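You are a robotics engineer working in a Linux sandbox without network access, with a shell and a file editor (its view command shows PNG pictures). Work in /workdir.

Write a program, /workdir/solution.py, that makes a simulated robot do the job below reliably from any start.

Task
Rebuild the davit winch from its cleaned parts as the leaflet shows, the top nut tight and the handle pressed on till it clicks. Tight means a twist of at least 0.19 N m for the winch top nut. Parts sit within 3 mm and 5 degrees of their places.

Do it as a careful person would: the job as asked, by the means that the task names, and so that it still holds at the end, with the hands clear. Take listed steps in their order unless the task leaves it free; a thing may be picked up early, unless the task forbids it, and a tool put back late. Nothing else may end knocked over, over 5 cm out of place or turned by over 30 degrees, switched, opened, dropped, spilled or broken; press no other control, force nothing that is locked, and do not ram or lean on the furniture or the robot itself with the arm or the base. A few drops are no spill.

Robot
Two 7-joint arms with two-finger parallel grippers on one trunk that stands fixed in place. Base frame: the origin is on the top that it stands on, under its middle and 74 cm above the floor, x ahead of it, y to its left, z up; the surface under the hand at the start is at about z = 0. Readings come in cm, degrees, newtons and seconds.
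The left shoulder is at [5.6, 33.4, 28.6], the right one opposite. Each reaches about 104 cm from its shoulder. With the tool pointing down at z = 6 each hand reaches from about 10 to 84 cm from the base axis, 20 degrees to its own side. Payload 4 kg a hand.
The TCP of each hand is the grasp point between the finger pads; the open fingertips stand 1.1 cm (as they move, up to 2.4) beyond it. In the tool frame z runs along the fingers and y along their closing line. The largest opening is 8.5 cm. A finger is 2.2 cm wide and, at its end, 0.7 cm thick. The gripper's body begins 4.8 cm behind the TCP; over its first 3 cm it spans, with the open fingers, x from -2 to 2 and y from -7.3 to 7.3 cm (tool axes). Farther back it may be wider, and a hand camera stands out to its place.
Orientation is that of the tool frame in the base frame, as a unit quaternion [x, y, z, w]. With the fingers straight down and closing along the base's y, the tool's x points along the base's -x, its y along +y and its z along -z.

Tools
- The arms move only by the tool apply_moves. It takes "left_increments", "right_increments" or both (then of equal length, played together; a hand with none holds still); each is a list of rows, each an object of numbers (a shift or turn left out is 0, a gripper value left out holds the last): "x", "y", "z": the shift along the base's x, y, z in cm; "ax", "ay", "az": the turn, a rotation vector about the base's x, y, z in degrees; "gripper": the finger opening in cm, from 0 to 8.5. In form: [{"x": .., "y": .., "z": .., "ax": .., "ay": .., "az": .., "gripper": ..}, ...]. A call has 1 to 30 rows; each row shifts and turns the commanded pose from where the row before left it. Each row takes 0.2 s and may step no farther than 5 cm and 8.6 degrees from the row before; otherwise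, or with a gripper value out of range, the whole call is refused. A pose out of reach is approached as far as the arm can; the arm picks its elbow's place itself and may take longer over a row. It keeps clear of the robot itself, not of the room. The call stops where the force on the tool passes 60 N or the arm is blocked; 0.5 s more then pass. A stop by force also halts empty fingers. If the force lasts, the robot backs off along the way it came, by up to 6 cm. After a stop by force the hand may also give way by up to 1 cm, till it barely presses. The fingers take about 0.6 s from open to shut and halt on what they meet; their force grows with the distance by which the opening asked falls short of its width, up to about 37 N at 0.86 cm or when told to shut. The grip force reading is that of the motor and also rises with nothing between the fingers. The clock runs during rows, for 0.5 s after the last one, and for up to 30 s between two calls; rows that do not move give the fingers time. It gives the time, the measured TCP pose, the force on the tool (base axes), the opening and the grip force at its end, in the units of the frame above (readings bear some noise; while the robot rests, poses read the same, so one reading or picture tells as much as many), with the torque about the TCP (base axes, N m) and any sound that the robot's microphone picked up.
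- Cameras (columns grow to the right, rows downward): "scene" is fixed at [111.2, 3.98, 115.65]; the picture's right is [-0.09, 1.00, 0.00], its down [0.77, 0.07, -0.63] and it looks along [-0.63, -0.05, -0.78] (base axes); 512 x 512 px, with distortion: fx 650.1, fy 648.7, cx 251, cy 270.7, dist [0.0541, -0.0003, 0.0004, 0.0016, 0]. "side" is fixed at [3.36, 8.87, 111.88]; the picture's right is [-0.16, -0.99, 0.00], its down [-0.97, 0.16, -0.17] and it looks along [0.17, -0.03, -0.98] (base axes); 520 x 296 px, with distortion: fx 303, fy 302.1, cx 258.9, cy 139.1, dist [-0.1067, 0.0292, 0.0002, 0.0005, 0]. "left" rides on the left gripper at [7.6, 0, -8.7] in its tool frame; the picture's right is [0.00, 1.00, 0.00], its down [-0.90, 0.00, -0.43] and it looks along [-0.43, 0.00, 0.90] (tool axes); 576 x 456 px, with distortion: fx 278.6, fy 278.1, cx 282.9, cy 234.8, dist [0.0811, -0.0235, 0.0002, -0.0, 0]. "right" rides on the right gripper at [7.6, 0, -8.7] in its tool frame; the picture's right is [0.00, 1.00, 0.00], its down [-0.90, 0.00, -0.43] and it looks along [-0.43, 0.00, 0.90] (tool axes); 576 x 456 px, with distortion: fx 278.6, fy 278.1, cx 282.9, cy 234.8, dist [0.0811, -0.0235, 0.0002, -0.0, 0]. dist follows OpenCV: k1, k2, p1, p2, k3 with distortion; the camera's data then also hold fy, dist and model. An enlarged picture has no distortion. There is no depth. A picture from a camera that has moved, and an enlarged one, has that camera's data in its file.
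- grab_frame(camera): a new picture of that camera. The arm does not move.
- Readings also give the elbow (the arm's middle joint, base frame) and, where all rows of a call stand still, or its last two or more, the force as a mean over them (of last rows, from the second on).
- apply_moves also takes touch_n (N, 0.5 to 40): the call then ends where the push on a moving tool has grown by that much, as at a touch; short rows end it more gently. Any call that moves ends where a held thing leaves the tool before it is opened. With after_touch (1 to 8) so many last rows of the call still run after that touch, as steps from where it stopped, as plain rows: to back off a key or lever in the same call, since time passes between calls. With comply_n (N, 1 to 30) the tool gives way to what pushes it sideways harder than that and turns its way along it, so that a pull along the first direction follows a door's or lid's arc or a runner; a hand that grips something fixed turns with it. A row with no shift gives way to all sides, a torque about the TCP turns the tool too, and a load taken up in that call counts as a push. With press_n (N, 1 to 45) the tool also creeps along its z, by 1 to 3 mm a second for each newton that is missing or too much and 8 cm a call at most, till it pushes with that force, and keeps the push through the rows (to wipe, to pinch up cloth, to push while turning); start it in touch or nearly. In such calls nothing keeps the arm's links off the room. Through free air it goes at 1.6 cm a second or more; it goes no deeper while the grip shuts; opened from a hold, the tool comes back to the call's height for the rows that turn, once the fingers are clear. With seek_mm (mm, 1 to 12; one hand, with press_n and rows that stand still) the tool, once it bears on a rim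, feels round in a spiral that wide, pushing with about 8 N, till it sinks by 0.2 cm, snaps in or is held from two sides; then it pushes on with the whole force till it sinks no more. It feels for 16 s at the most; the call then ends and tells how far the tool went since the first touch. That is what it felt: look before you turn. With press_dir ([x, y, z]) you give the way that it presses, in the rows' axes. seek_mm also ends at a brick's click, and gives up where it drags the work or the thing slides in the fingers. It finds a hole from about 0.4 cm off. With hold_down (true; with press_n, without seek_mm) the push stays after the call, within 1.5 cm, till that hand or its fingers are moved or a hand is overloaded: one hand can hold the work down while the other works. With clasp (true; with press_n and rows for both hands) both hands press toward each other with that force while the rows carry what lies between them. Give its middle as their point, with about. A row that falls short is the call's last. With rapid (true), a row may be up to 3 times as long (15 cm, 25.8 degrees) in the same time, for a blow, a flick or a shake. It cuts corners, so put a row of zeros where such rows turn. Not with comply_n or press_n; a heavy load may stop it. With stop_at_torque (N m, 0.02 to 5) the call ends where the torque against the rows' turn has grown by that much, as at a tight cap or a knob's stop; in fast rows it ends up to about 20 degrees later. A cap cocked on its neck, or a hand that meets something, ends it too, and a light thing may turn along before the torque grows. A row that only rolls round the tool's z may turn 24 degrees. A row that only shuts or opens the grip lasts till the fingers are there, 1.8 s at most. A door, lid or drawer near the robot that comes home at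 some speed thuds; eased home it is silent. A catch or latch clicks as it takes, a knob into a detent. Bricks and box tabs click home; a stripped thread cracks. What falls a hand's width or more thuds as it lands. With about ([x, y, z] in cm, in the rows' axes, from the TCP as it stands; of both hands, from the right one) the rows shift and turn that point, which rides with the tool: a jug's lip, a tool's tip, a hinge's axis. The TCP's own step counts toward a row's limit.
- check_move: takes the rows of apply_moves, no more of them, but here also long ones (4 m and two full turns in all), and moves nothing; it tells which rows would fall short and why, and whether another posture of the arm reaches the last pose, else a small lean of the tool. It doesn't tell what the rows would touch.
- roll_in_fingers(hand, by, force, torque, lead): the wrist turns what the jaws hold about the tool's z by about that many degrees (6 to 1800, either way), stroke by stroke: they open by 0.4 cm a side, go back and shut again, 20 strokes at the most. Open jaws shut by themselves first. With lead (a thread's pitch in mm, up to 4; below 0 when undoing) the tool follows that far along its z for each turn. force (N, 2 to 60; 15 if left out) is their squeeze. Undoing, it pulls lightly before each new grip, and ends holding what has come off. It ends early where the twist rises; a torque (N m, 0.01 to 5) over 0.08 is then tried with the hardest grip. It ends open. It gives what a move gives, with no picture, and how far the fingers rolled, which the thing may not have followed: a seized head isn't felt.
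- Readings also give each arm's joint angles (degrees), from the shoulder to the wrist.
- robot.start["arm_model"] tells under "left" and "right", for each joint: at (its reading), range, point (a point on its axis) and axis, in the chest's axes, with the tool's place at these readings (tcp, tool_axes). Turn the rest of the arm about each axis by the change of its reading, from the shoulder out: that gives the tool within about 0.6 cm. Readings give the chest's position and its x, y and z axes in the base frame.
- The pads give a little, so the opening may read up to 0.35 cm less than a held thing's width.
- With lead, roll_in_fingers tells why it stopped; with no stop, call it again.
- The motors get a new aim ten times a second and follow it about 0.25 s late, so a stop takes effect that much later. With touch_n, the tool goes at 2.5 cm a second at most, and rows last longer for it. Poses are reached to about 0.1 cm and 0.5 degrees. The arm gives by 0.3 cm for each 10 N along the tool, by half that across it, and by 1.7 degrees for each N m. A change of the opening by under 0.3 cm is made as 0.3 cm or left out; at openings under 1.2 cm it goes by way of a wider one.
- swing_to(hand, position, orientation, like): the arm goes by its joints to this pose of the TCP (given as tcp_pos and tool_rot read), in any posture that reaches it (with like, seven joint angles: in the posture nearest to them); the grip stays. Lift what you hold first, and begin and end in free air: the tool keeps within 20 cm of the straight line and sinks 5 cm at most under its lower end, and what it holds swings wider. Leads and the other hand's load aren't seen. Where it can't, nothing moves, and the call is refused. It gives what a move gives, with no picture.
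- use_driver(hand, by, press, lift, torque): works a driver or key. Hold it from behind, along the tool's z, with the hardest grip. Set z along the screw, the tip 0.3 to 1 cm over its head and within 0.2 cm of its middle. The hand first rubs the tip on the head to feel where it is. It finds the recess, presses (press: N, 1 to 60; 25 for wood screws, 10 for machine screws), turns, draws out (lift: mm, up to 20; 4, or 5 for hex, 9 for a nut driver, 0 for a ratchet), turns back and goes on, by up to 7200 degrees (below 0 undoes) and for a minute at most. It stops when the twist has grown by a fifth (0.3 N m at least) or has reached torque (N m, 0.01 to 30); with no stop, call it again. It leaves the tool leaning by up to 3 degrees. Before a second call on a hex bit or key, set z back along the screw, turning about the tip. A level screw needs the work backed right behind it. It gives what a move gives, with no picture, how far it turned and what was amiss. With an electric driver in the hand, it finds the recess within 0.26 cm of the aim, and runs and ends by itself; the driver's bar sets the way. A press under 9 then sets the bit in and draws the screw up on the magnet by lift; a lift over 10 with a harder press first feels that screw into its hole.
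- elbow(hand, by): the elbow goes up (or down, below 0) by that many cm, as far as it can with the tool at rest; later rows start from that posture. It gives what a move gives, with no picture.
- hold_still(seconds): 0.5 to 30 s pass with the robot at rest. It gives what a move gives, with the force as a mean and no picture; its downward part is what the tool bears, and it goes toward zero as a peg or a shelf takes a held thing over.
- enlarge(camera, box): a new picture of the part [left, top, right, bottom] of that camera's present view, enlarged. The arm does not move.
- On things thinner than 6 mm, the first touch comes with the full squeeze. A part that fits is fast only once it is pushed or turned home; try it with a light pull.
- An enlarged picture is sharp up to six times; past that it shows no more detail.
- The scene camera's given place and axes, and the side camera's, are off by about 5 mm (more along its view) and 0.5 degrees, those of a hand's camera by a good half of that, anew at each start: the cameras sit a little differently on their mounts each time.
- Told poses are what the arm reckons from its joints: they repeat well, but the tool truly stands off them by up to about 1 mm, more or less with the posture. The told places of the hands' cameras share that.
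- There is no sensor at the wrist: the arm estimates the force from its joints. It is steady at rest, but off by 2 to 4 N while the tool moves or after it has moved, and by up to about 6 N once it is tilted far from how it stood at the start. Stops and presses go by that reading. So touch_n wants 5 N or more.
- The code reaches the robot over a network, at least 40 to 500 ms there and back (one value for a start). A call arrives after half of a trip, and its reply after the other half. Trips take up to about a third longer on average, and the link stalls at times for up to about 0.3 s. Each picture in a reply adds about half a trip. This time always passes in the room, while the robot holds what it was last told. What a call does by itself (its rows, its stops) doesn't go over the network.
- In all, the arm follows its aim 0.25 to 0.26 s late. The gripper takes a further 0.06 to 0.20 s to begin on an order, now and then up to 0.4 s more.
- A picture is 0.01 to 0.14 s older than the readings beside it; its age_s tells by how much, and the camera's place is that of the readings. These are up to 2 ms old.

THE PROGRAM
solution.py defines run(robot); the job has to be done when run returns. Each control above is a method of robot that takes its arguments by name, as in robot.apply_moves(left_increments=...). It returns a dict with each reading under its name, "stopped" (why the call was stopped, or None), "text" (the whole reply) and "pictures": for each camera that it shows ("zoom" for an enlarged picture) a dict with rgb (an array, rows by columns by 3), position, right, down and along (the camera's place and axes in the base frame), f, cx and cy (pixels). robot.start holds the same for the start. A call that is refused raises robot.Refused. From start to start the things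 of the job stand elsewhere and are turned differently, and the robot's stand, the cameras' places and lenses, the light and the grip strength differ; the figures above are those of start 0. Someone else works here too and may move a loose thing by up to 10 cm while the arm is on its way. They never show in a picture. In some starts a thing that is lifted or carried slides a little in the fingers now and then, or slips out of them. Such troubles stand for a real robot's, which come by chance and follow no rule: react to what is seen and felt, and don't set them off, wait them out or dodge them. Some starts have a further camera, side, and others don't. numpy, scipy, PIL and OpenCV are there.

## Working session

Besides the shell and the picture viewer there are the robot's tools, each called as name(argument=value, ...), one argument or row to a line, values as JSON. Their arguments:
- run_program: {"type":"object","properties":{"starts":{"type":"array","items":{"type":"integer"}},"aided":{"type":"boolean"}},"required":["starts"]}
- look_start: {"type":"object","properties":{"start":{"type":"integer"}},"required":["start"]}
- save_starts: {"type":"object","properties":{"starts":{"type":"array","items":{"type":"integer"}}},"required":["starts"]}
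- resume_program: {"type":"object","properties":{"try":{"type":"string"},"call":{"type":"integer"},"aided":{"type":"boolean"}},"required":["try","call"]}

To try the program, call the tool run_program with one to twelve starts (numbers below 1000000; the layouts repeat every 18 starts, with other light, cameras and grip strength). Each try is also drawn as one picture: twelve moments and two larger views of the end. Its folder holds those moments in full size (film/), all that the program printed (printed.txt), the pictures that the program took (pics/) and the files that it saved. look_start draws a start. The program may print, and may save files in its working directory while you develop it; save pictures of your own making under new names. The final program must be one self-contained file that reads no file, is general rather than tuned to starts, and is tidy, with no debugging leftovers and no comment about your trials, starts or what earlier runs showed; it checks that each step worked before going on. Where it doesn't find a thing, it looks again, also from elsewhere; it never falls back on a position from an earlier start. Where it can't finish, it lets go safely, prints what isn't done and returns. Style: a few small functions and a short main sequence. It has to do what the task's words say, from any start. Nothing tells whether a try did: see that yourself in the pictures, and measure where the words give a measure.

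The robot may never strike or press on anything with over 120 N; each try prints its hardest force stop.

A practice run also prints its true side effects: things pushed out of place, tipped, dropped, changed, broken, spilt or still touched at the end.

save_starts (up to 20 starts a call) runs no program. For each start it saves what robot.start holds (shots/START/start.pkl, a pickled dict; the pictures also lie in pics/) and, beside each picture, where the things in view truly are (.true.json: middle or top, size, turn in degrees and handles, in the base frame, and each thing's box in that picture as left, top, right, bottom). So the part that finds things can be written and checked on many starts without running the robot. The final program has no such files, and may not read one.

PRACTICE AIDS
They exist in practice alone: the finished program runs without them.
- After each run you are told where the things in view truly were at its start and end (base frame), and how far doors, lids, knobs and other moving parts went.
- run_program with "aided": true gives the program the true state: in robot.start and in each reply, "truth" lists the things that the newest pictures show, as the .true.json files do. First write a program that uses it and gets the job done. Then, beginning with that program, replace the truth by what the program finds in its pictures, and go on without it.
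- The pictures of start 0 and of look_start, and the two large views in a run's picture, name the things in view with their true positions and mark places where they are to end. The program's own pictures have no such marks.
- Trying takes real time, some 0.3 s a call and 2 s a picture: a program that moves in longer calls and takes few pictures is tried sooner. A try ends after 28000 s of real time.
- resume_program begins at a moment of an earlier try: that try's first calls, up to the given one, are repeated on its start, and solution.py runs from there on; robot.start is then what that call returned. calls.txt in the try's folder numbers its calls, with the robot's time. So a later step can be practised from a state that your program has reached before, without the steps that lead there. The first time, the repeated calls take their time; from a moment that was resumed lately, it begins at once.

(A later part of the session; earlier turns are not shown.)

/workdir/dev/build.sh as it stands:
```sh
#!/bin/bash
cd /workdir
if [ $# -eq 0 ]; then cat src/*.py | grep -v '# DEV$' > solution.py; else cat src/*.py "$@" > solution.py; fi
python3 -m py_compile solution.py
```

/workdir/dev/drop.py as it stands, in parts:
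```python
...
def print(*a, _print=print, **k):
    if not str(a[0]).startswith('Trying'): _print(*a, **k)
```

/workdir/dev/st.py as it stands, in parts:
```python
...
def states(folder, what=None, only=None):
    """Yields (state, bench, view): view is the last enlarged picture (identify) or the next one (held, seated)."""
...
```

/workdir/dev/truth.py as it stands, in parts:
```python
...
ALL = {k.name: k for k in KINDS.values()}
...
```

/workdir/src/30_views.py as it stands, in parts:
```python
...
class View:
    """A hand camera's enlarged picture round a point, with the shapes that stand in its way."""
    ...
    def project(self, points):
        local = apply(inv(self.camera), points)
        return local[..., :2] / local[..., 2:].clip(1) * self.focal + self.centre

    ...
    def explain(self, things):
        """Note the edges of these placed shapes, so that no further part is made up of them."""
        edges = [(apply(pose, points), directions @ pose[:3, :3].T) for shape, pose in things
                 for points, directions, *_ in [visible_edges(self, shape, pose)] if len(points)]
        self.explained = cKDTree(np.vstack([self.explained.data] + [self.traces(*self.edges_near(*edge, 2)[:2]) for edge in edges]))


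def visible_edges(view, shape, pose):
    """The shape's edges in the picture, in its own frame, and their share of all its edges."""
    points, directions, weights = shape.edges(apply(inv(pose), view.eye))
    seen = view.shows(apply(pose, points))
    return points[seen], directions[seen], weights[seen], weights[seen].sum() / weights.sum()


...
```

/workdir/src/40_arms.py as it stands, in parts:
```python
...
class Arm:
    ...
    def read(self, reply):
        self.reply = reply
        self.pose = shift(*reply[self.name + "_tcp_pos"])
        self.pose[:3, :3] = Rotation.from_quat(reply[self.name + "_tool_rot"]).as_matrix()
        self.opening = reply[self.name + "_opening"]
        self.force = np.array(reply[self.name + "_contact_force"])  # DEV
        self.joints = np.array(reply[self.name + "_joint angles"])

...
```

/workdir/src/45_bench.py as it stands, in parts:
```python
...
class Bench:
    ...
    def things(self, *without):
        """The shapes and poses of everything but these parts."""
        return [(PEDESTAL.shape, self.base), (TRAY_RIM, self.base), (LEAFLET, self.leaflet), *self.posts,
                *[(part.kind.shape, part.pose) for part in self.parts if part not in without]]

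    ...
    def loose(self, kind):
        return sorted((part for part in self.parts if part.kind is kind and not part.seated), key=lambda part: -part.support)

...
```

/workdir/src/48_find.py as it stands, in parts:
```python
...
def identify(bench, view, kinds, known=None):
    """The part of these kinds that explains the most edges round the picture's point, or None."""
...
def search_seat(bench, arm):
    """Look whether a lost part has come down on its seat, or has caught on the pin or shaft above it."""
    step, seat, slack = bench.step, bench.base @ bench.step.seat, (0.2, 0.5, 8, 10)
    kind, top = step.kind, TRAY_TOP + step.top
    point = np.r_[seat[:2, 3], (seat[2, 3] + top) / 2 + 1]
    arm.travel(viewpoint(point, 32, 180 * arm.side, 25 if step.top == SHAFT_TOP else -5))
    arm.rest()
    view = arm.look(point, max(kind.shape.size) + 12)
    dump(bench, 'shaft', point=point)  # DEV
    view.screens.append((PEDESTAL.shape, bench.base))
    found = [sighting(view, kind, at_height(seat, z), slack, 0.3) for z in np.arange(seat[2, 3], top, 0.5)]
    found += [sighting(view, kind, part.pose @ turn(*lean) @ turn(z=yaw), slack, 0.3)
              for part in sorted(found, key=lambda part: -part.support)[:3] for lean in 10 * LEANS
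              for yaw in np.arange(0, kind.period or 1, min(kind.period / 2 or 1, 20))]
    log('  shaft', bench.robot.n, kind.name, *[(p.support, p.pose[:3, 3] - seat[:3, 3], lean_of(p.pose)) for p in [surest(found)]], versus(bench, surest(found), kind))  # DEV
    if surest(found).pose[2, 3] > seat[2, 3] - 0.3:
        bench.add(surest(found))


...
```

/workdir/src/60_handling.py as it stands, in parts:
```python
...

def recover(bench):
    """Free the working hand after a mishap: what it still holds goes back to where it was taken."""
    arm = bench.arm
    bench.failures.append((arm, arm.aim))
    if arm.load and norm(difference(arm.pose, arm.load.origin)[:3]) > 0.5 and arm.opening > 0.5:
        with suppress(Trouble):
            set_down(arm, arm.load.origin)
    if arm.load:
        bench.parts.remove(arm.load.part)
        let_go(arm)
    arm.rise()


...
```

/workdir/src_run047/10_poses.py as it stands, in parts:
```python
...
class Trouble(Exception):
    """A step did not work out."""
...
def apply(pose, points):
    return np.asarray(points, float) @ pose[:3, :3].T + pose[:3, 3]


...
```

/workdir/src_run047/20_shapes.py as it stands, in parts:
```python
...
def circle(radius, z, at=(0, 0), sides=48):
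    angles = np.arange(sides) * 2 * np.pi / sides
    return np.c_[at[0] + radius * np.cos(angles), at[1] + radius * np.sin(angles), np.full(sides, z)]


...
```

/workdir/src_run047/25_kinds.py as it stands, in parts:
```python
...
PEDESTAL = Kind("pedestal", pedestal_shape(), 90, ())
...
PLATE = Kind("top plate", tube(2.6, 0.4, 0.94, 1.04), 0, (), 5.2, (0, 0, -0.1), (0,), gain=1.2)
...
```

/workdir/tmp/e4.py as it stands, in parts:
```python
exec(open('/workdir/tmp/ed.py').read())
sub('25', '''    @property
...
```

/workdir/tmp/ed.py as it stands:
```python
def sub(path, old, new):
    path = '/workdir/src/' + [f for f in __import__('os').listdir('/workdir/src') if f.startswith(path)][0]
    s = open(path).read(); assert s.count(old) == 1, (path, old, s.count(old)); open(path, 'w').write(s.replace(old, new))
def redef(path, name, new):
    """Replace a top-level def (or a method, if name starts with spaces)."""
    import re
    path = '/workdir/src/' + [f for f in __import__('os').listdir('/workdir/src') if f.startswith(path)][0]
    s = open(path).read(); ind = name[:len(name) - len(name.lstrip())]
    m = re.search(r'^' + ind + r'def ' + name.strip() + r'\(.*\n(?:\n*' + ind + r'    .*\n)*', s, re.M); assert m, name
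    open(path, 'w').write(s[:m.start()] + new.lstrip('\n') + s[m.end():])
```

```bash
cd /workdir && grep -v "^    play" runs/050_start172/log.txt | awk '/DROP spacer/,0' | grep "  found [0-9]\|PLAN" | head -12 | cut -c1-180;  grep -v "^    play" runs/050_start172/log.txt | awk '/leaflet/,/DROP large/' | grep "large g" | cut -c1-200; grep -v "^    play" runs/050_start170/log.txt | awk '/DROP top plate/,/RESULT/' | cut -c1-170
```

```text
  found 841 spacer 0.40 [29.68 52.82  1.6 ] lean 34 yaw 179 true bearing off [-17.22  13.72  -0.9 ] tilt 0 yaw 86.0 | spacerL:0.46 spacerL:0.45 spacer:0.08 ev 3.14
  found 876 spacer 0.42 [28.34  5.99  3.7 ] lean 90 yaw 89 true pawl off [-3.96 -0.51 -2.1 ] tilt 0 yaw -91.0 | spacerL:0.42 spacerL:0.38 spacer:0.05 ev 2.06
  found 878 spacer 0.56 [-2.85 -3.1   1.67] lean 90 yaw 46 true handle off [-28.45  13.    -3.23] tilt 0 yaw -90.0 | spacerL:0.52 spacerL:0.37 spacer:0.07 ev 1.66
PLAN aside spacer right 23.04 [-2.85 -3.1   1.67] tilt 52 w 3.38 yaw -134 -134 [26.06 20.84  4.71] call 878 t 1589.50
PLAN aside spacer right 25.83 [-2.85 -3.1   1.67] tilt 52 w 3.38 yaw -134 -134 [26.06 20.84  4.71] call 885 t 1626.20
PLAN aside spacer right 28.83 [-2.85 -3.1   1.67] tilt 52 w 3.38 yaw -134 -134 [26.06 20.84  4.71] call 892 t 1644.10
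  found 1094 spacer 0.40 [28.26 13.59  3.7 ] lean 90 yaw 92 true small gear off [-5.74  4.29 -0.2 ] tilt 0 yaw 154.0 | spacerL:0.40 spacerL:0.07 spacer:0.12 ev 1.86
  found 1106 spacer 0.41 [28.37  5.71  3.7 ] lean 90 yaw 88 true pawl off [-3.93 -0.79 -2.1 ] tilt 0 yaw -91.0 | spacerL:0.41 spacerL:0.38 spacer:0.06 ev 1.95
  found 1108 spacer 0.53 [-2.66 -3.24  1.7 ] lean 90 yaw -135 true handle off [-28.26  12.86  -3.2 ] tilt 0 yaw -90.0 | spacerL:0.48 spacerL:0.37 spacer:0.07 ev 2.87
  found 1304 spacer 0.42 [28.26 13.59  3.7 ] lean 90 yaw 93 true small gear off [-5.74  4.29 -0.2 ] tilt 0 yaw 154.0 | spacerL:0.42 spacer:0.12 spacerL:0.12 ev 2.04
  found 1316 spacer 0.41 [28.39  5.92  3.7 ] lean 90 yaw 89 true pawl off [-3.91 -0.58 -2.1 ] tilt 0 yaw -91.0 | spacerL:0.41 spacerL:0.38 spacer:0.06 ev 1.88
PLAN aside spacer right 10.57 [28.39  5.92  3.7 ] tilt 10 w 3.37 yaw 0 -30 [29.07 21.62  3.74] call 1384 t 2437.40
  reject 44 top plate 0.14 [30.37 36.87  1.4 ] lean 0 yaw 0 true large gear off [-0.43  0.37 -0.5 ] tilt 0 yaw 112.0 | top pla:0.14 top pla:0.11 ev -3.68
  found 45 spacer 0.64 [38.58 40.47  2.  ] lean 0 yaw 0 true spacer off [-0.02  0.07  0.  ] tilt 0 yaw -90.0 | spacer:0.64 large g:0.36 bearing:0.23 small g:0.11 top nut:0.13 pawl:0.18 ev 12.23
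  found 46 bearing 0.68 [40.98 36.37  2.5 ] lean 0 yaw 0 true bearing off [-0.02  0.07 -0.  ] tilt 0 yaw 141.0 | bearing:0.68 spacer:0.25 pawl:0.27 top nut:0.12 small g:0.15 large g:0.21 ev 14.29
  reject 47 pawl 0.15 [49.39 47.08  1.21] lean 90 yaw -180 true bearing off [ 2.49  7.98 -1.29] tilt 0 yaw 86.0 | pawlL:0.17 pawlL:0.15 pawlL:0.10 spacer:0.05 large g:0.05 bearing:0.06 top nut:0.04 sm
  found 48 bearing 0.70 [46.88 39.16  2.49] lean 0 yaw 177 true bearing off [-0.02  0.06 -0.01] tilt 0 yaw 86.0 | bearing:0.70 spacer:0.28 large g:0.26 top nut:0.14 small g:0.17 pawl:0.18 ev 14.62
  found 49 small gear 0.58 [29.98 43.87  1.9 ] lean 0 yaw -172 true small gear off [-0.02  0.07 -0.  ] tilt 0 yaw 23.0 | small g:0.58 pawl:0.21 pawl:0.21 large g:0.11 bearing:0.12 top nut:0.12 spacer:
  found 50 large gear 0.46 [30.78 36.57  1.9 ] lean 0 yaw 1 true large gear off [-0.02  0.07  0.  ] tilt 0 yaw 112.0 | large g:0.46 spacerL:0.22 pawlL:0.20 top nut:0.10 spacer:0.17 bearing:0.15 small 
  found 51 pawl 0.61 [33.66 21.29  1.9 ] lean 0 yaw -19 true pawl off [-0.04  0.09 -0.  ] tilt 0 yaw -20.0 | pawl:0.61 pawl:0.27 pawlL:0.27 large g:0.07 top nut:0.07 small g:0.10 ev 3.92
  reject 52 pawl 0.28 [45.38 39.71  2.43] lean 91 yaw -155 true bearing off [-1.52  0.61 -0.07] tilt 0 yaw 86.0 | bearing:0.22 pawlL:0.25 spacerL:0.23 large g:0.10 top nut:0.13 small g:0.11 spacer:0.1
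  reject 53 pawl 0.19 [37.56 49.6   0.48] lean 90 yaw 1 true spacer off [-1.04  9.2  -1.52] tilt 0 yaw -90.0 | pawlL:0.19 pawlL:0.14 pawlL:0.11 bearing:0.04 large g:0.05 spacer:0.05 top nut:0.06 small
  found 60 small gear 0.61 [16.39 40.04  0.7 ] lean 0 yaw -175 true small gear off [-0.01  0.04  0.  ] tilt 0 yaw 154.0 | small g:0.61 pawlL:0.27 pawlL:0.19 top nut:0.14 large g:0.15 pawl:0.17 ev 6.82
  found 61 pawl 0.69 [16.73 19.03  0.7 ] lean 0 yaw -125 true pawl off [ 0.03  0.03 -0.  ] tilt 0 yaw -125.0 | pawl:0.69 pawl:0.36 pawlL:0.32 large g:0.09 top nut:0.09 small g:0.13 ev 4.01
  found 62 pawl 0.67 [19.61 39.24  1.9 ] lean 0 yaw -149 true pawl off [ 0.11  0.04 -0.3 ] tilt 15 yaw -147.0 | pawl:0.67 pawl:0.37 pawlL:0.20 large g:0.10 top nut:0.06 small g:0.09 ev 4.67
  reject 63 pawl 0.19 [17.73 46.66  1.26] lean 105 yaw -85 true small gear off [1.33 6.66 0.56] tilt 0 yaw 154.0 | pawlL:0.16 pawlL:0.11 pawlL:0.13 large g:0.08 top nut:0.07 small g:0.06 pawl:0.16 ev 
  reject 70 small gear 0.11 [ 44.44 -10.08   2.51] lean 90 yaw 152 true drum off [ 1.34  2.52 -3.89] tilt 0 yaw -90.0 | small gL:0.11 small gL:0.10 small g:0.08 large g:0.11 top nut:0.08 ev -3.18
  reject 71 small gear 0.08 [ 44.82 -10.48   1.9 ] lean 0 yaw 15 true drum off [ 1.72  2.12 -4.5 ] tilt 0 yaw -90.0 | small gL:0.11 small gL:0.10 small gL:0.11 large g:0.11 top nut:0.10 small g:0.08 e
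  reject 78 large gear 0.19 [25.56 -8.65  1.9 ] lean 0 yaw 11 true handle off [-0.04  7.45 -3.  ] tilt 0 yaw -90.0 | large g:0.19 small gL:0.14 small gL:0.13 top nut:0.09 small g:0.10 ev -2.10
  found 79 small gear 0.62 [16.24  8.74  0.7 ] lean 0 yaw 2 true small gear off [0.04 0.04 0.  ] tilt 0 yaw 39.0 | small g:0.62 pawlL:0.26 pawlL:0.22 top nut:0.11 large g:0.14 pawl:0.13 ev 7.05
  reject 80 large gear 0.18 [25.54 -8.65  1.9 ] lean 0 yaw -176 true handle off [-0.06  7.45 -3.  ] tilt 0 yaw -90.0 | large g:0.18 top nut:0.11 large gL:0.12 ev -2.40
  found 90 top nut 0.66 [ 55.02 -27.24   0.6 ] lean 0 yaw 1 true top nut off [ 0.02 -0.04  0.  ] tilt 0 yaw -4.0 | top nut:0.66 large g:0.10 top nutL:0.10 ev 10.10
  reject 91 top nut 0.05 [ 50.27 -35.26   1.02] lean 14 yaw -171 true top nut off [-4.73 -8.06  0.42] tilt 0 yaw -4.0 | top nut:0.05 top nut:0.05 large g:0.06 ev -5.06
  reject 92 top nut 0.13 [ 55.81 -26.73   0.6 ] lean 0 yaw 1 true top nut off [ 0.81  0.47 -0.  ] tilt 0 yaw -4.0 | top nut:0.13 top nut:0.07 large g:0.04 ev -3.06
  reject 93 large gear 0.07 [ 29.86 -34.14   2.14] lean 78 yaw 7 true top plate off [-15.74  -8.54  -0.16] tilt 0 yaw -90.0 | large g:0.04 large g:0.04 large gL:0.05 ev -6.01
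  reject 94 large gear 0.07 [ 37.49 -34.16   2.14] lean 77 yaw 1 true top plate off [-8.11 -8.56 -0.16] tilt 0 yaw -90.0 | large gL:0.07 large gL:0.05 large gL:0.05 large g:0.03 ev -5.58
  reject 100 large gear 0.05 [ 19.91 -30.65   2.43] lean 18 yaw 0 true handle off [ -5.69 -14.55  -2.47] tilt 0 yaw -90.0 | large g:0.05 large g:0.05 large gL:0.04 ev -6.84
SURVEY 15 lacks ['large gear'] call 100
  reject 105 large gear 0.05 [ 16.75 -32.48   2.04] lean 90 yaw -109 true handle off [ -8.85 -16.38  -2.86] tilt 0 yaw -90.0 | large gL:0.05 large g:0.05 large gL:0.06 ev -8.32
  reject 106 large gear 0.05 [ 27.29 -35.35   0.7 ] lean 0 yaw -1 true handle off [  1.69 -19.25  -4.2 ] tilt 0 yaw -90.0 | large g:0.05 large g:0.05 large gL:0.05 ev -5.53
  reject 107 large gear 0.04 [ 33.69 -35.3    0.7 ] lean 0 yaw -170 true top plate off [-11.91  -9.7   -1.6 ] tilt 0 yaw -90.0 | large g:0.04 large gL:0.04 large gL:0.04 ev -5.49
  reject 108 large gear 0.04 [ 27.93 -34.05   2.1 ] lean 88 yaw -71 true handle off [  2.33 -17.95  -2.8 ] tilt 0 yaw -90.0 | large g:0.04 large g:0.05 large gL:0.04 ev -6.08
  reject 109 large gear 0.06 [ 28.82 -34.09   2.11] lean 84 yaw -79 true handle off [  3.22 -17.99  -2.79] tilt 0 yaw -90.0 | large gL:0.04 large gL:0.04 large gL:0.04 large g:0.02 ev -5.90
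  reject 115 large gear 0.09 [ 17.55 -33.46   2.04] lean 90 yaw -165 true handle off [ -8.05 -17.36  -2.86] tilt 0 yaw -90.0 | large gL:0.11 large gL:0.09 large g:0.07 ev -5.72
  reject 116 large gear 0.09 [ 17.74 -33.52   2.09] lean 94 yaw -167 true handle off [ -7.86 -17.42  -2.81] tilt 0 yaw -90.0 | large gL:0.08 large gL:0.10 large gL:0.09 large g:0.06 ev -5.28
  reject 121 top nut 0.06 [ 53.51 -28.49   2.21] lean 15 yaw 3 true top nut off [-1.49 -1.29  1.61] tilt 0 yaw -4.0 | top nut:0.07 top nut:0.05 large g:0.07 ev -3.45
  reject 122 top nut 0.06 [ 50.19 -35.44   1.05] lean 17 yaw -171 true top nut off [-4.81 -8.24  0.45] tilt 0 yaw -4.0 | top nut:0.05 top nut:0.05 large g:0.06 ev -4.81
  reject 123 top nut 0.05 [ 50.25 -35.11   0.87] lean 10 yaw 13 true top nut off [-4.75 -7.91  0.27] tilt 0 yaw -4.0 | top nut:0.05 top nut:0.05 large g:0.05 ev -4.45
  reject 124 large gear 0.05 [ 35.23 -34.33   2.4 ] lean 15 yaw -3 true top plate off [-10.37  -8.73   0.1 ] tilt 0 yaw -90.0 | large g:0.05 large g:0.05 large gL:0.07 ev -5.03
  reject 126 large gear 0.05 [ 34.53 -34.43   2.32] lean 15 yaw -1 true top plate off [-11.07  -8.83   0.02] tilt 0 yaw -90.0 | large g:0.05 large g:0.04 large gL:0.05 ev -4.99
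  reject 131 large gear 0.05 [32.48  3.45  3.87] lean 0 yaw 2 true pedestal off [-3.12 -2.95 -5.23] tilt 0 yaw -90.0 | large g:0.04 large g:0.05 large gL:0.04 ev -6.74
  reject 132 pawl 0.16 [17.88 10.15  1.23] lean 91 yaw 100 true small gear off [1.68 1.45 0.53] tilt 0 yaw 39.0 | pawl:0.15 pawlL:0.15 pawlL:0.13 large g:0.06 small g:0.07 ev -0.40
  reject 137 pawl 0.19 [43.99 19.76  2.48] lean 95 yaw -157 true carrier off [-0.11 -3.14  0.28] tilt 0 yaw -78.0 | pawl:0.15 pawlL:0.11 pawlL:0.12 large g:0.07 ev -0.35
  reject 138 pawl 0.28 [40.95  8.73  2.87] lean 8 yaw -68 true pedestal off [ 5.35  2.33 -6.23] tilt 0 yaw -90.0 | pawl:0.22 pawl:0.17 pawlL:0.06 large g:0.04 ev 0.31
  reject 139 top nut 0.05 [ 55.02 -17.82   1.08] lean 21 yaw 176 true top nut off [0.02 9.38 0.48] tilt 0 yaw -4.0 | top nut:0.05 large gL:0.08 top nutL:0.07 large g:0.04 ev -5.06
  reject 144 top nut 0.06 [ 50.25 -35.32   0.87] lean 10 yaw -170 true top nut off [-4.75 -8.12  0.27] tilt 0 yaw -4.0 | top nut:0.05 top nut:0.05 large gL:0.06 large g:0.05 ev -4.68
  reject 145 top nut 0.10 [ 55.87 -26.79   0.6 ] lean 0 yaw -179 true top nut off [ 0.87  0.41 -0.  ] tilt 0 yaw -4.0 | top nut:0.09 top nut:0.10 top nutL:0.12 large g:0.07 ev -3.46
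  reject 146 top nut 0.07 [ 54.76 -17.31   0.6 ] lean 0 yaw -3 true top nut off [-0.24  9.89 -0.  ] tilt 0 yaw -4.0 | top nut:0.07 top nut:0.07 top nutL:0.08 large g:0.07 ev -4.72
  reject 147 top nut 0.05 [ 50.35 -35.3    0.6 ] lean 0 yaw -173 true top nut off [-4.65 -8.1   0.  ] tilt 0 yaw -4.0 | top nut:0.05 top nut:0.05 large g:0.06 ev -4.33
  reject 154 pawl 0.32 [17.42 45.26  0.75] lean 112 yaw 93 true small gear off [1.02 5.26 0.05] tilt 0 yaw 154.0 | pawlL:0.20 pawl:0.19 pawlL:0.24 large g:0.08 small g:0.08 ev 0.54
  reject 155 pawl 0.29 [14.87 38.4   1.36] lean 106 yaw 85 true small gear off [-1.53 -1.6   0.66] tilt 0 yaw 154.0 | pawlL:0.22 pawlL:0.20 pawlL:0.18 large g:0.09 small g:0.14 pawl:0.15 ev 0.23
  reject 160 pawl 0.32 [16.49 42.51  0.78] lean 105 yaw -110 true small gear off [0.09 2.51 0.08] tilt 0 yaw 154.0 | pawlL:0.17 pawlL:0.12 pawlL:0.17 large g:0.09 small g:0.09 pawl:0.15 ev 0.59
  reject 161 pawl 0.23 [28.6  42.54  2.46] lean 88 yaw 173 true small gear off [-1.4  -1.26  0.56] tilt 0 yaw 23.0 | pawlL:0.17 pawlL:0.17 pawlL:0.14 large g:0.08 spacer:0.09 small g:0.11 pawl:0.12 ev
  reject 162 pawl 0.27 [15.73 37.17  0.89] lean 105 yaw -23 true small gear off [-0.67 -2.83  0.19] tilt 0 yaw 154.0 | pawlL:0.21 pawlL:0.14 pawlL:0.22 large g:0.11 small g:0.14 pawl:0.16 ev 0.14
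  reject 167 spacer 0.12 [54.01 43.57  1.68] lean 91 yaw -136 true bearing off [ 7.11  4.47 -0.82] tilt 0 yaw 86.0 | spacerL:0.11 bearingL:0.12 spacerL:0.09 large g:0.04 bearing:0.06 spacer:0.05 ev -1
  reject 168 spacer 0.20 [45.12 37.79  2.88] lean 90 yaw -33 true bearing off [-1.78 -1.31  0.38] tilt 0 yaw 86.0 | spacerL:0.20 bearing:0.19 spacerL:0.15 large g:0.11 spacer:0.15 ev -0.35
  reject 169 spacer 0.19 [37.74 49.18  1.72] lean 94 yaw -99 true spacer off [-0.86  8.78 -0.28] tilt 0 yaw -90.0 | spacerL:0.16 spacerL:0.14 bearingL:0.12 bearing:0.05 large g:0.05 spacer:0.05 small 
  reject 170 pawl 0.13 [42.23 26.64  2.41] lean 93 yaw 121 true carrier off [-1.87  3.74  0.21] tilt 0 yaw -78.0 | pawl:0.13 pawlL:0.09 pawlL:0.16 large g:0.07 bearing:0.09 ev -0.67
  reject 175 spacer 0.14 [49.55 48.65  1.67] lean 90 yaw 89 true bearing off [ 2.65  9.55 -0.83] tilt 0 yaw 86.0 | bearingL:0.13 spacerL:0.14 bearingL:0.12 bearing:0.06 large g:0.05 spacer:0.05 ev -1.
  reject 176 pawl 0.08 [47.65 24.57  2.41] lean 90 yaw -171 true carrier off [3.55 1.67 0.21] tilt 0 yaw -78.0 | pawlL:0.08 pawlL:0.08 pawl:0.09 bearing:0.09 large g:0.08 ev -0.65
PLAN direct large gear left 9.88 [30.78 36.57  1.9 ] tilt 60 w 4.10 yaw -99 -115 [34.9   4.95  5.48] call 176 t 341.10
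  found 181 large gear 0.73 [30.79 36.51  1.91] lean 0 yaw 1 true large gear off [-0.01  0.01  0.01] tilt 0 yaw 112.0 | large g:0.73 large g:0.73 large gL:0.13 ev 15.35
DROP large gear 190 [30.46 34.9  18.91]
DROP top plate 726 [ 28.55 -17.19  29.11]
TROUBLE the top plate is not in the fingers call 727
  shaft 733 top plate (0.65 [-0.38  0.07  1.35] 4.21) true top plate off [ 8.51 20.14 12.83] tilt 24 yaw -98.0
PLAN direct top plate right 1.25 [35.21  1.44 15.23] tilt 4 w 5.20 yaw -149 -151 [35.6   1.37 16.12] call 733 t 1508.10
  reject 737 top plate 0.18 [35.52  1.04 15.23] lean 4 yaw 1 true bearing off [-0.08 -0.36  3.23] tilt 0 yaw -62.0 | top pla:0.18 top pla:0.09 top pla:0.09 ev -2.14
TROUBLE the top plate is not where it should be call 737
  shaft 741 top plate (0.65 [-0.37  0.06  1.36] 4.11) true top plate off [ 8.52 20.13 12.84] tilt 24 yaw -98.0
PLAN direct top plate right 1.25 [35.22  1.43 15.24] tilt 4 w 5.20 yaw -119 -121 [35.6   1.37 16.12] call 741 t 1518.80
  reject 745 top plate 0.16 [35.69  1.23 15.24] lean 4 yaw 4 true bearing off [ 0.09 -0.17  3.24] tilt 0 yaw -62.0 | top pla:0.16 top pla:0.08 top pla:0.07 ev -2.89
TROUBLE the top plate is not where it should be call 745
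  shaft 749 top plate (0.67 [-0.33  0.04  1.3 ] 4.56) true top plate off [ 8.55 20.11 12.78] tilt 24 yaw -98.0
  found 766 top plate 0.74 [ 26.78 -18.76   2.41] lean 24 yaw 5 true top plate off [ 0.08 -0.06  0.01] tilt 24 yaw -98.0 | top pla:0.31 ev 11.36
PLAN direct top plate right 5.34 [ 26.78 -18.76   2.41] tilt 24 w 5.20 yaw -146 -91 [35.6   1.07 16.3 ] call 766 t 1549.80
  found 771 top plate 0.82 [ 26.7  -18.67   2.36] lean 23 yaw 5 true top plate off [ 0.    0.03 -0.04] tilt 24 yaw -98.0 | top pla:0.82 top pla:0.22 top pla:0.17 ev 18.45
  gripped 5.00 5.20
  held 783 top plate 0.72 [ 0.03 -0.03 -0.03  0.18 -0.27 -0.01] true top plate off [ 0.    0.06 -0.06] tilt 0 yaw -46.0
  base [-0.    0.08  0.01  0.   -0.    0.24] 0.74
  lowered [-0.02  0.04 -0.28  0.02 -0.34  0.29] [ 1.  -2.4  0.1]
  found 793 top plate 0.83 [35.66  1.5  13.88] lean 0 yaw 60 true top plate off [ 0.06  0.1  -0.02] tilt 0 yaw -45.0 | top pla:0.83 top pla:0.07 top pla:0.06 ev 15.00
RESULT 793 top plate [ 0.05  0.13  0.    0.15 -0.16  0.55] true top plate off [ 0.06  0.1  -0.02] tilt 0 yaw -45.0
```

```bash
cd /workdir && python3 - <<'E'
exec(open('tmp/ed.py').read())
sub('48', """    view.screens.append((PEDESTAL.shape, bench.base))
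""", """    view.screens.append((PEDESTAL.shape, bench.base))
    view.explain(bench.things())
""")
sub('60', """            recover(bench)
    raise Trouble(f"the {step.kind.name} could not be fitted")""", """            recover(bench)
        if bench.effort > 5 and not bench.loose(step.kind):
            raise Trouble(f"the {step.kind.name} is nowhere to be seen")
    raise Trouble(f"the {step.kind.name} could not be fitted")""")
E
cat > tmp/c6.py <<'E'
exec(open('/workdir/dev/st.py').read())
for f in sys.argv[1:]:
  for s,bench,view in states(f,'shaft'):
    arm=view.arm; arm.look=lambda p,w:view; arm.travel=arm.rest=lambda *a:None
    search_seat(bench,arm)
E
export OMP_NUM_THREADS=1; ls runs | grep "^04[67]"; grep -h "  shaft" runs/04[67]_*/log.txt | cut -c1-130; python3 tmp/c6.py 050_start170 $(ls runs | grep "^04[67]") 2>&1 | cut -c1-130; python3 - <<'E' | cut -c1-100
exec(open('/workdir/dev/st.py').read())
View.explain=lambda *a:None
for s,b,v in states('050_start172','identify',[50]):
    identify(b,v,[ALL[k] for k in s['kinds']]); cv2.imwrite('/workdir/tmp/a.png',v.rgb[...,::-1])
E
```

```text
046_start111
047_start112
  shaft 6 top plate (0.79 [ 0.04 -0.03  1.15] 26.63) true top plate off [ 0.06  0.   -0.19] tilt 29 yaw -94.0
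  shaft 6 carrier (0.88 [ 0.04 -0.04  8.28] 10.20) true carrier off [ 0.12  0.11 -0.01] tilt 10 yaw -89.0
  shaft 156 small gear (0.09 [ 0.07 -0.06  0.75] 2.57) true small gear off [  8.49 -16.83   2.72] tilt 0 yaw -107.0
  shaft 610 bearing (0.21 [ 0.22  0.04 -0.08] 14.92) true bearing off [-0.11 -0.02  4.04] tilt 0 yaw -113.0
  shaft 733 top plate (0.69 [-0.35  0.07  1.28] 4.82) true top plate off [ 8.53 20.13 12.76] tilt 24 yaw -98.0
  shaft 741 top plate (0.68 [-0.4   0.06  1.43] 3.56) true top plate off [ 8.49 20.13 12.91] tilt 24 yaw -98.0
  shaft 749 top plate (0.70 [-0.35  0.04  1.35] 4.20) true top plate off [ 8.53 20.11 12.83] tilt 24 yaw -98.0
  shaft 6 top plate (0.84 [ 0.04 -0.03  1.15] 26.63) true top plate off [ 0.06  0.   -0.19] tilt 29 yaw -94.0
  shaft 6 carrier (0.88 [ 0.04 -0.04  8.28] 10.20) true carrier off [ 0.12  0.11 -0.01] tilt 10 yaw -89.0
  found 50 large gear 0.46 [30.78 36.57  1.9 ] lean 0 yaw 1 true large gear off [-0.02  0.07  0.  ] 
```

View /workdir/tmp/a.png

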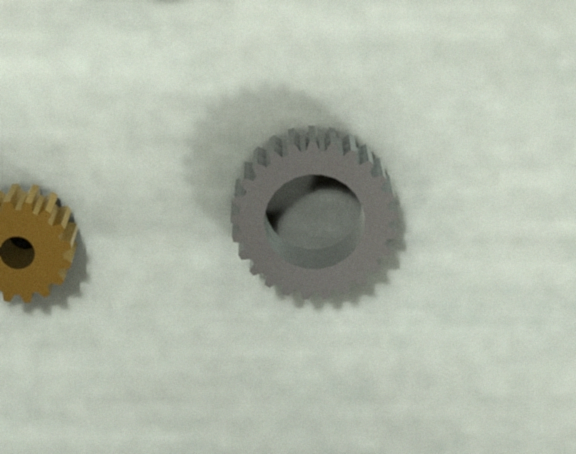

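```bash
cd /workdir && cat > tmp/c7.py <<'E'
exec(open('/workdir/dev/st.py').read())
ims=[]
for f,n in ('050_start170',733),('046_start111',6):
  for s,bench,view in states(f,'shaft',[n]):
    arm=view.arm; arm.look=lambda p,w:view; arm.travel=arm.rest=lambda *a:None
    search_seat(bench,arm); p=bench.loose(PLATE)[0]; im=view.rgb[...,::-1].copy()
    pts,_,w,share=visible_edges(view,p.kind.shape,p.pose); print(share)
    for q in view.project(apply(p.pose,pts)): cv2.circle(im,tuple(int(t) for t in q),1,(0,255,0),-1)
    ims.append(im)
cv2.imwrite('/workdir/tmp/a.png',np.hstack(ims))
E
OMP_NUM_THREADS=1 python3 tmp/c7.py | cut -c1-100; sed -n '/^def drum_shape/,/^def /p' src/20_shapes.py
```

```text
  shaft 733 top plate (0.69 [-0.35  0.07  1.28] 4.82) true top plate off [ 8.53 20.13 12.76] tilt 24
0.8446291244267342
  shaft 6 top plate (0.84 [ 0.04 -0.03  1.15] 26.63) true top plate off [ 0.06  0.   -0.19] tilt 29 
0.8406574098224548
def drum_shape():
    solids = rod((5.3, 0), (5.3, 3.05), (5.1, 3.65), (2.55, 4.92), (2.41, 5.6), (2.41, 8.96), (2.91, 9.6), (2.91, 10.3), (2.75, 10.46))
    marks = [circle(1.81, 10.46), circle(2.75, 10.46), circle(2.91, 10.3), circle(5.03, 0)]
    return Shape(solids, [(0, 0, 1.81)], marks, [circle(5.3, 0), circle(2.41, 5.6), circle(2.91, 9.6)], True, 0.25)


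def handle_shape():
```

View /workdir/tmp/a.png

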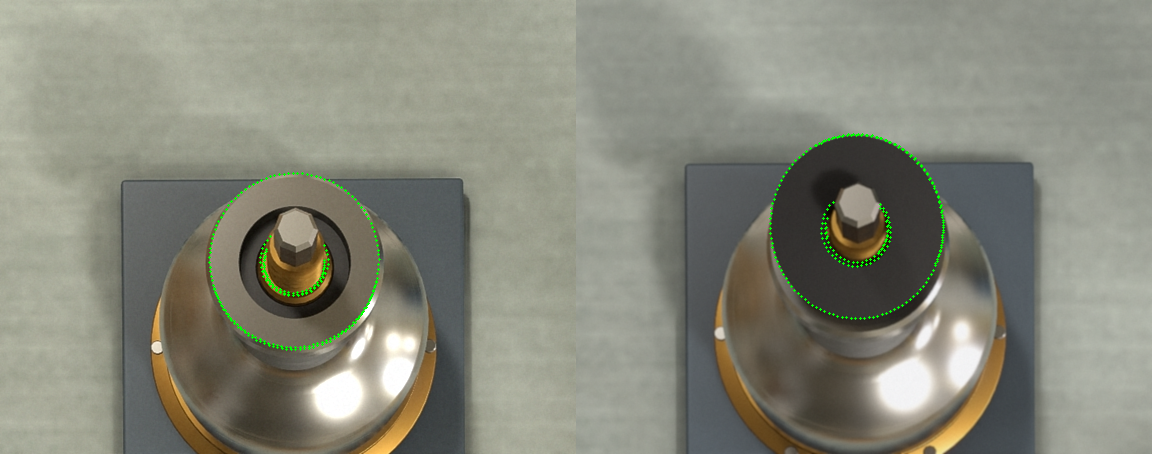

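```bash
cd /workdir && dev/build.sh && python3 dev/lint.py | grep -v "unused local" | cut -c1-300; grep -n "log(\|log_\|dump(\|DEV\|truth" solution.py; cp solution.py tmp/final_051.py; rm -rf src_run047; cp -r src src_run051
```

```text
unused globals {'run'}
stored never read set()
1603 lines; longest 145
['    def is_open(self, points):', '        return self.is_open(part.middle) and not any(clashes)', '        view.free &= bench.is_open(view.ground(np.dstack(np.meshgrid(*map(np.arange, view.size))), 0.7))']
```

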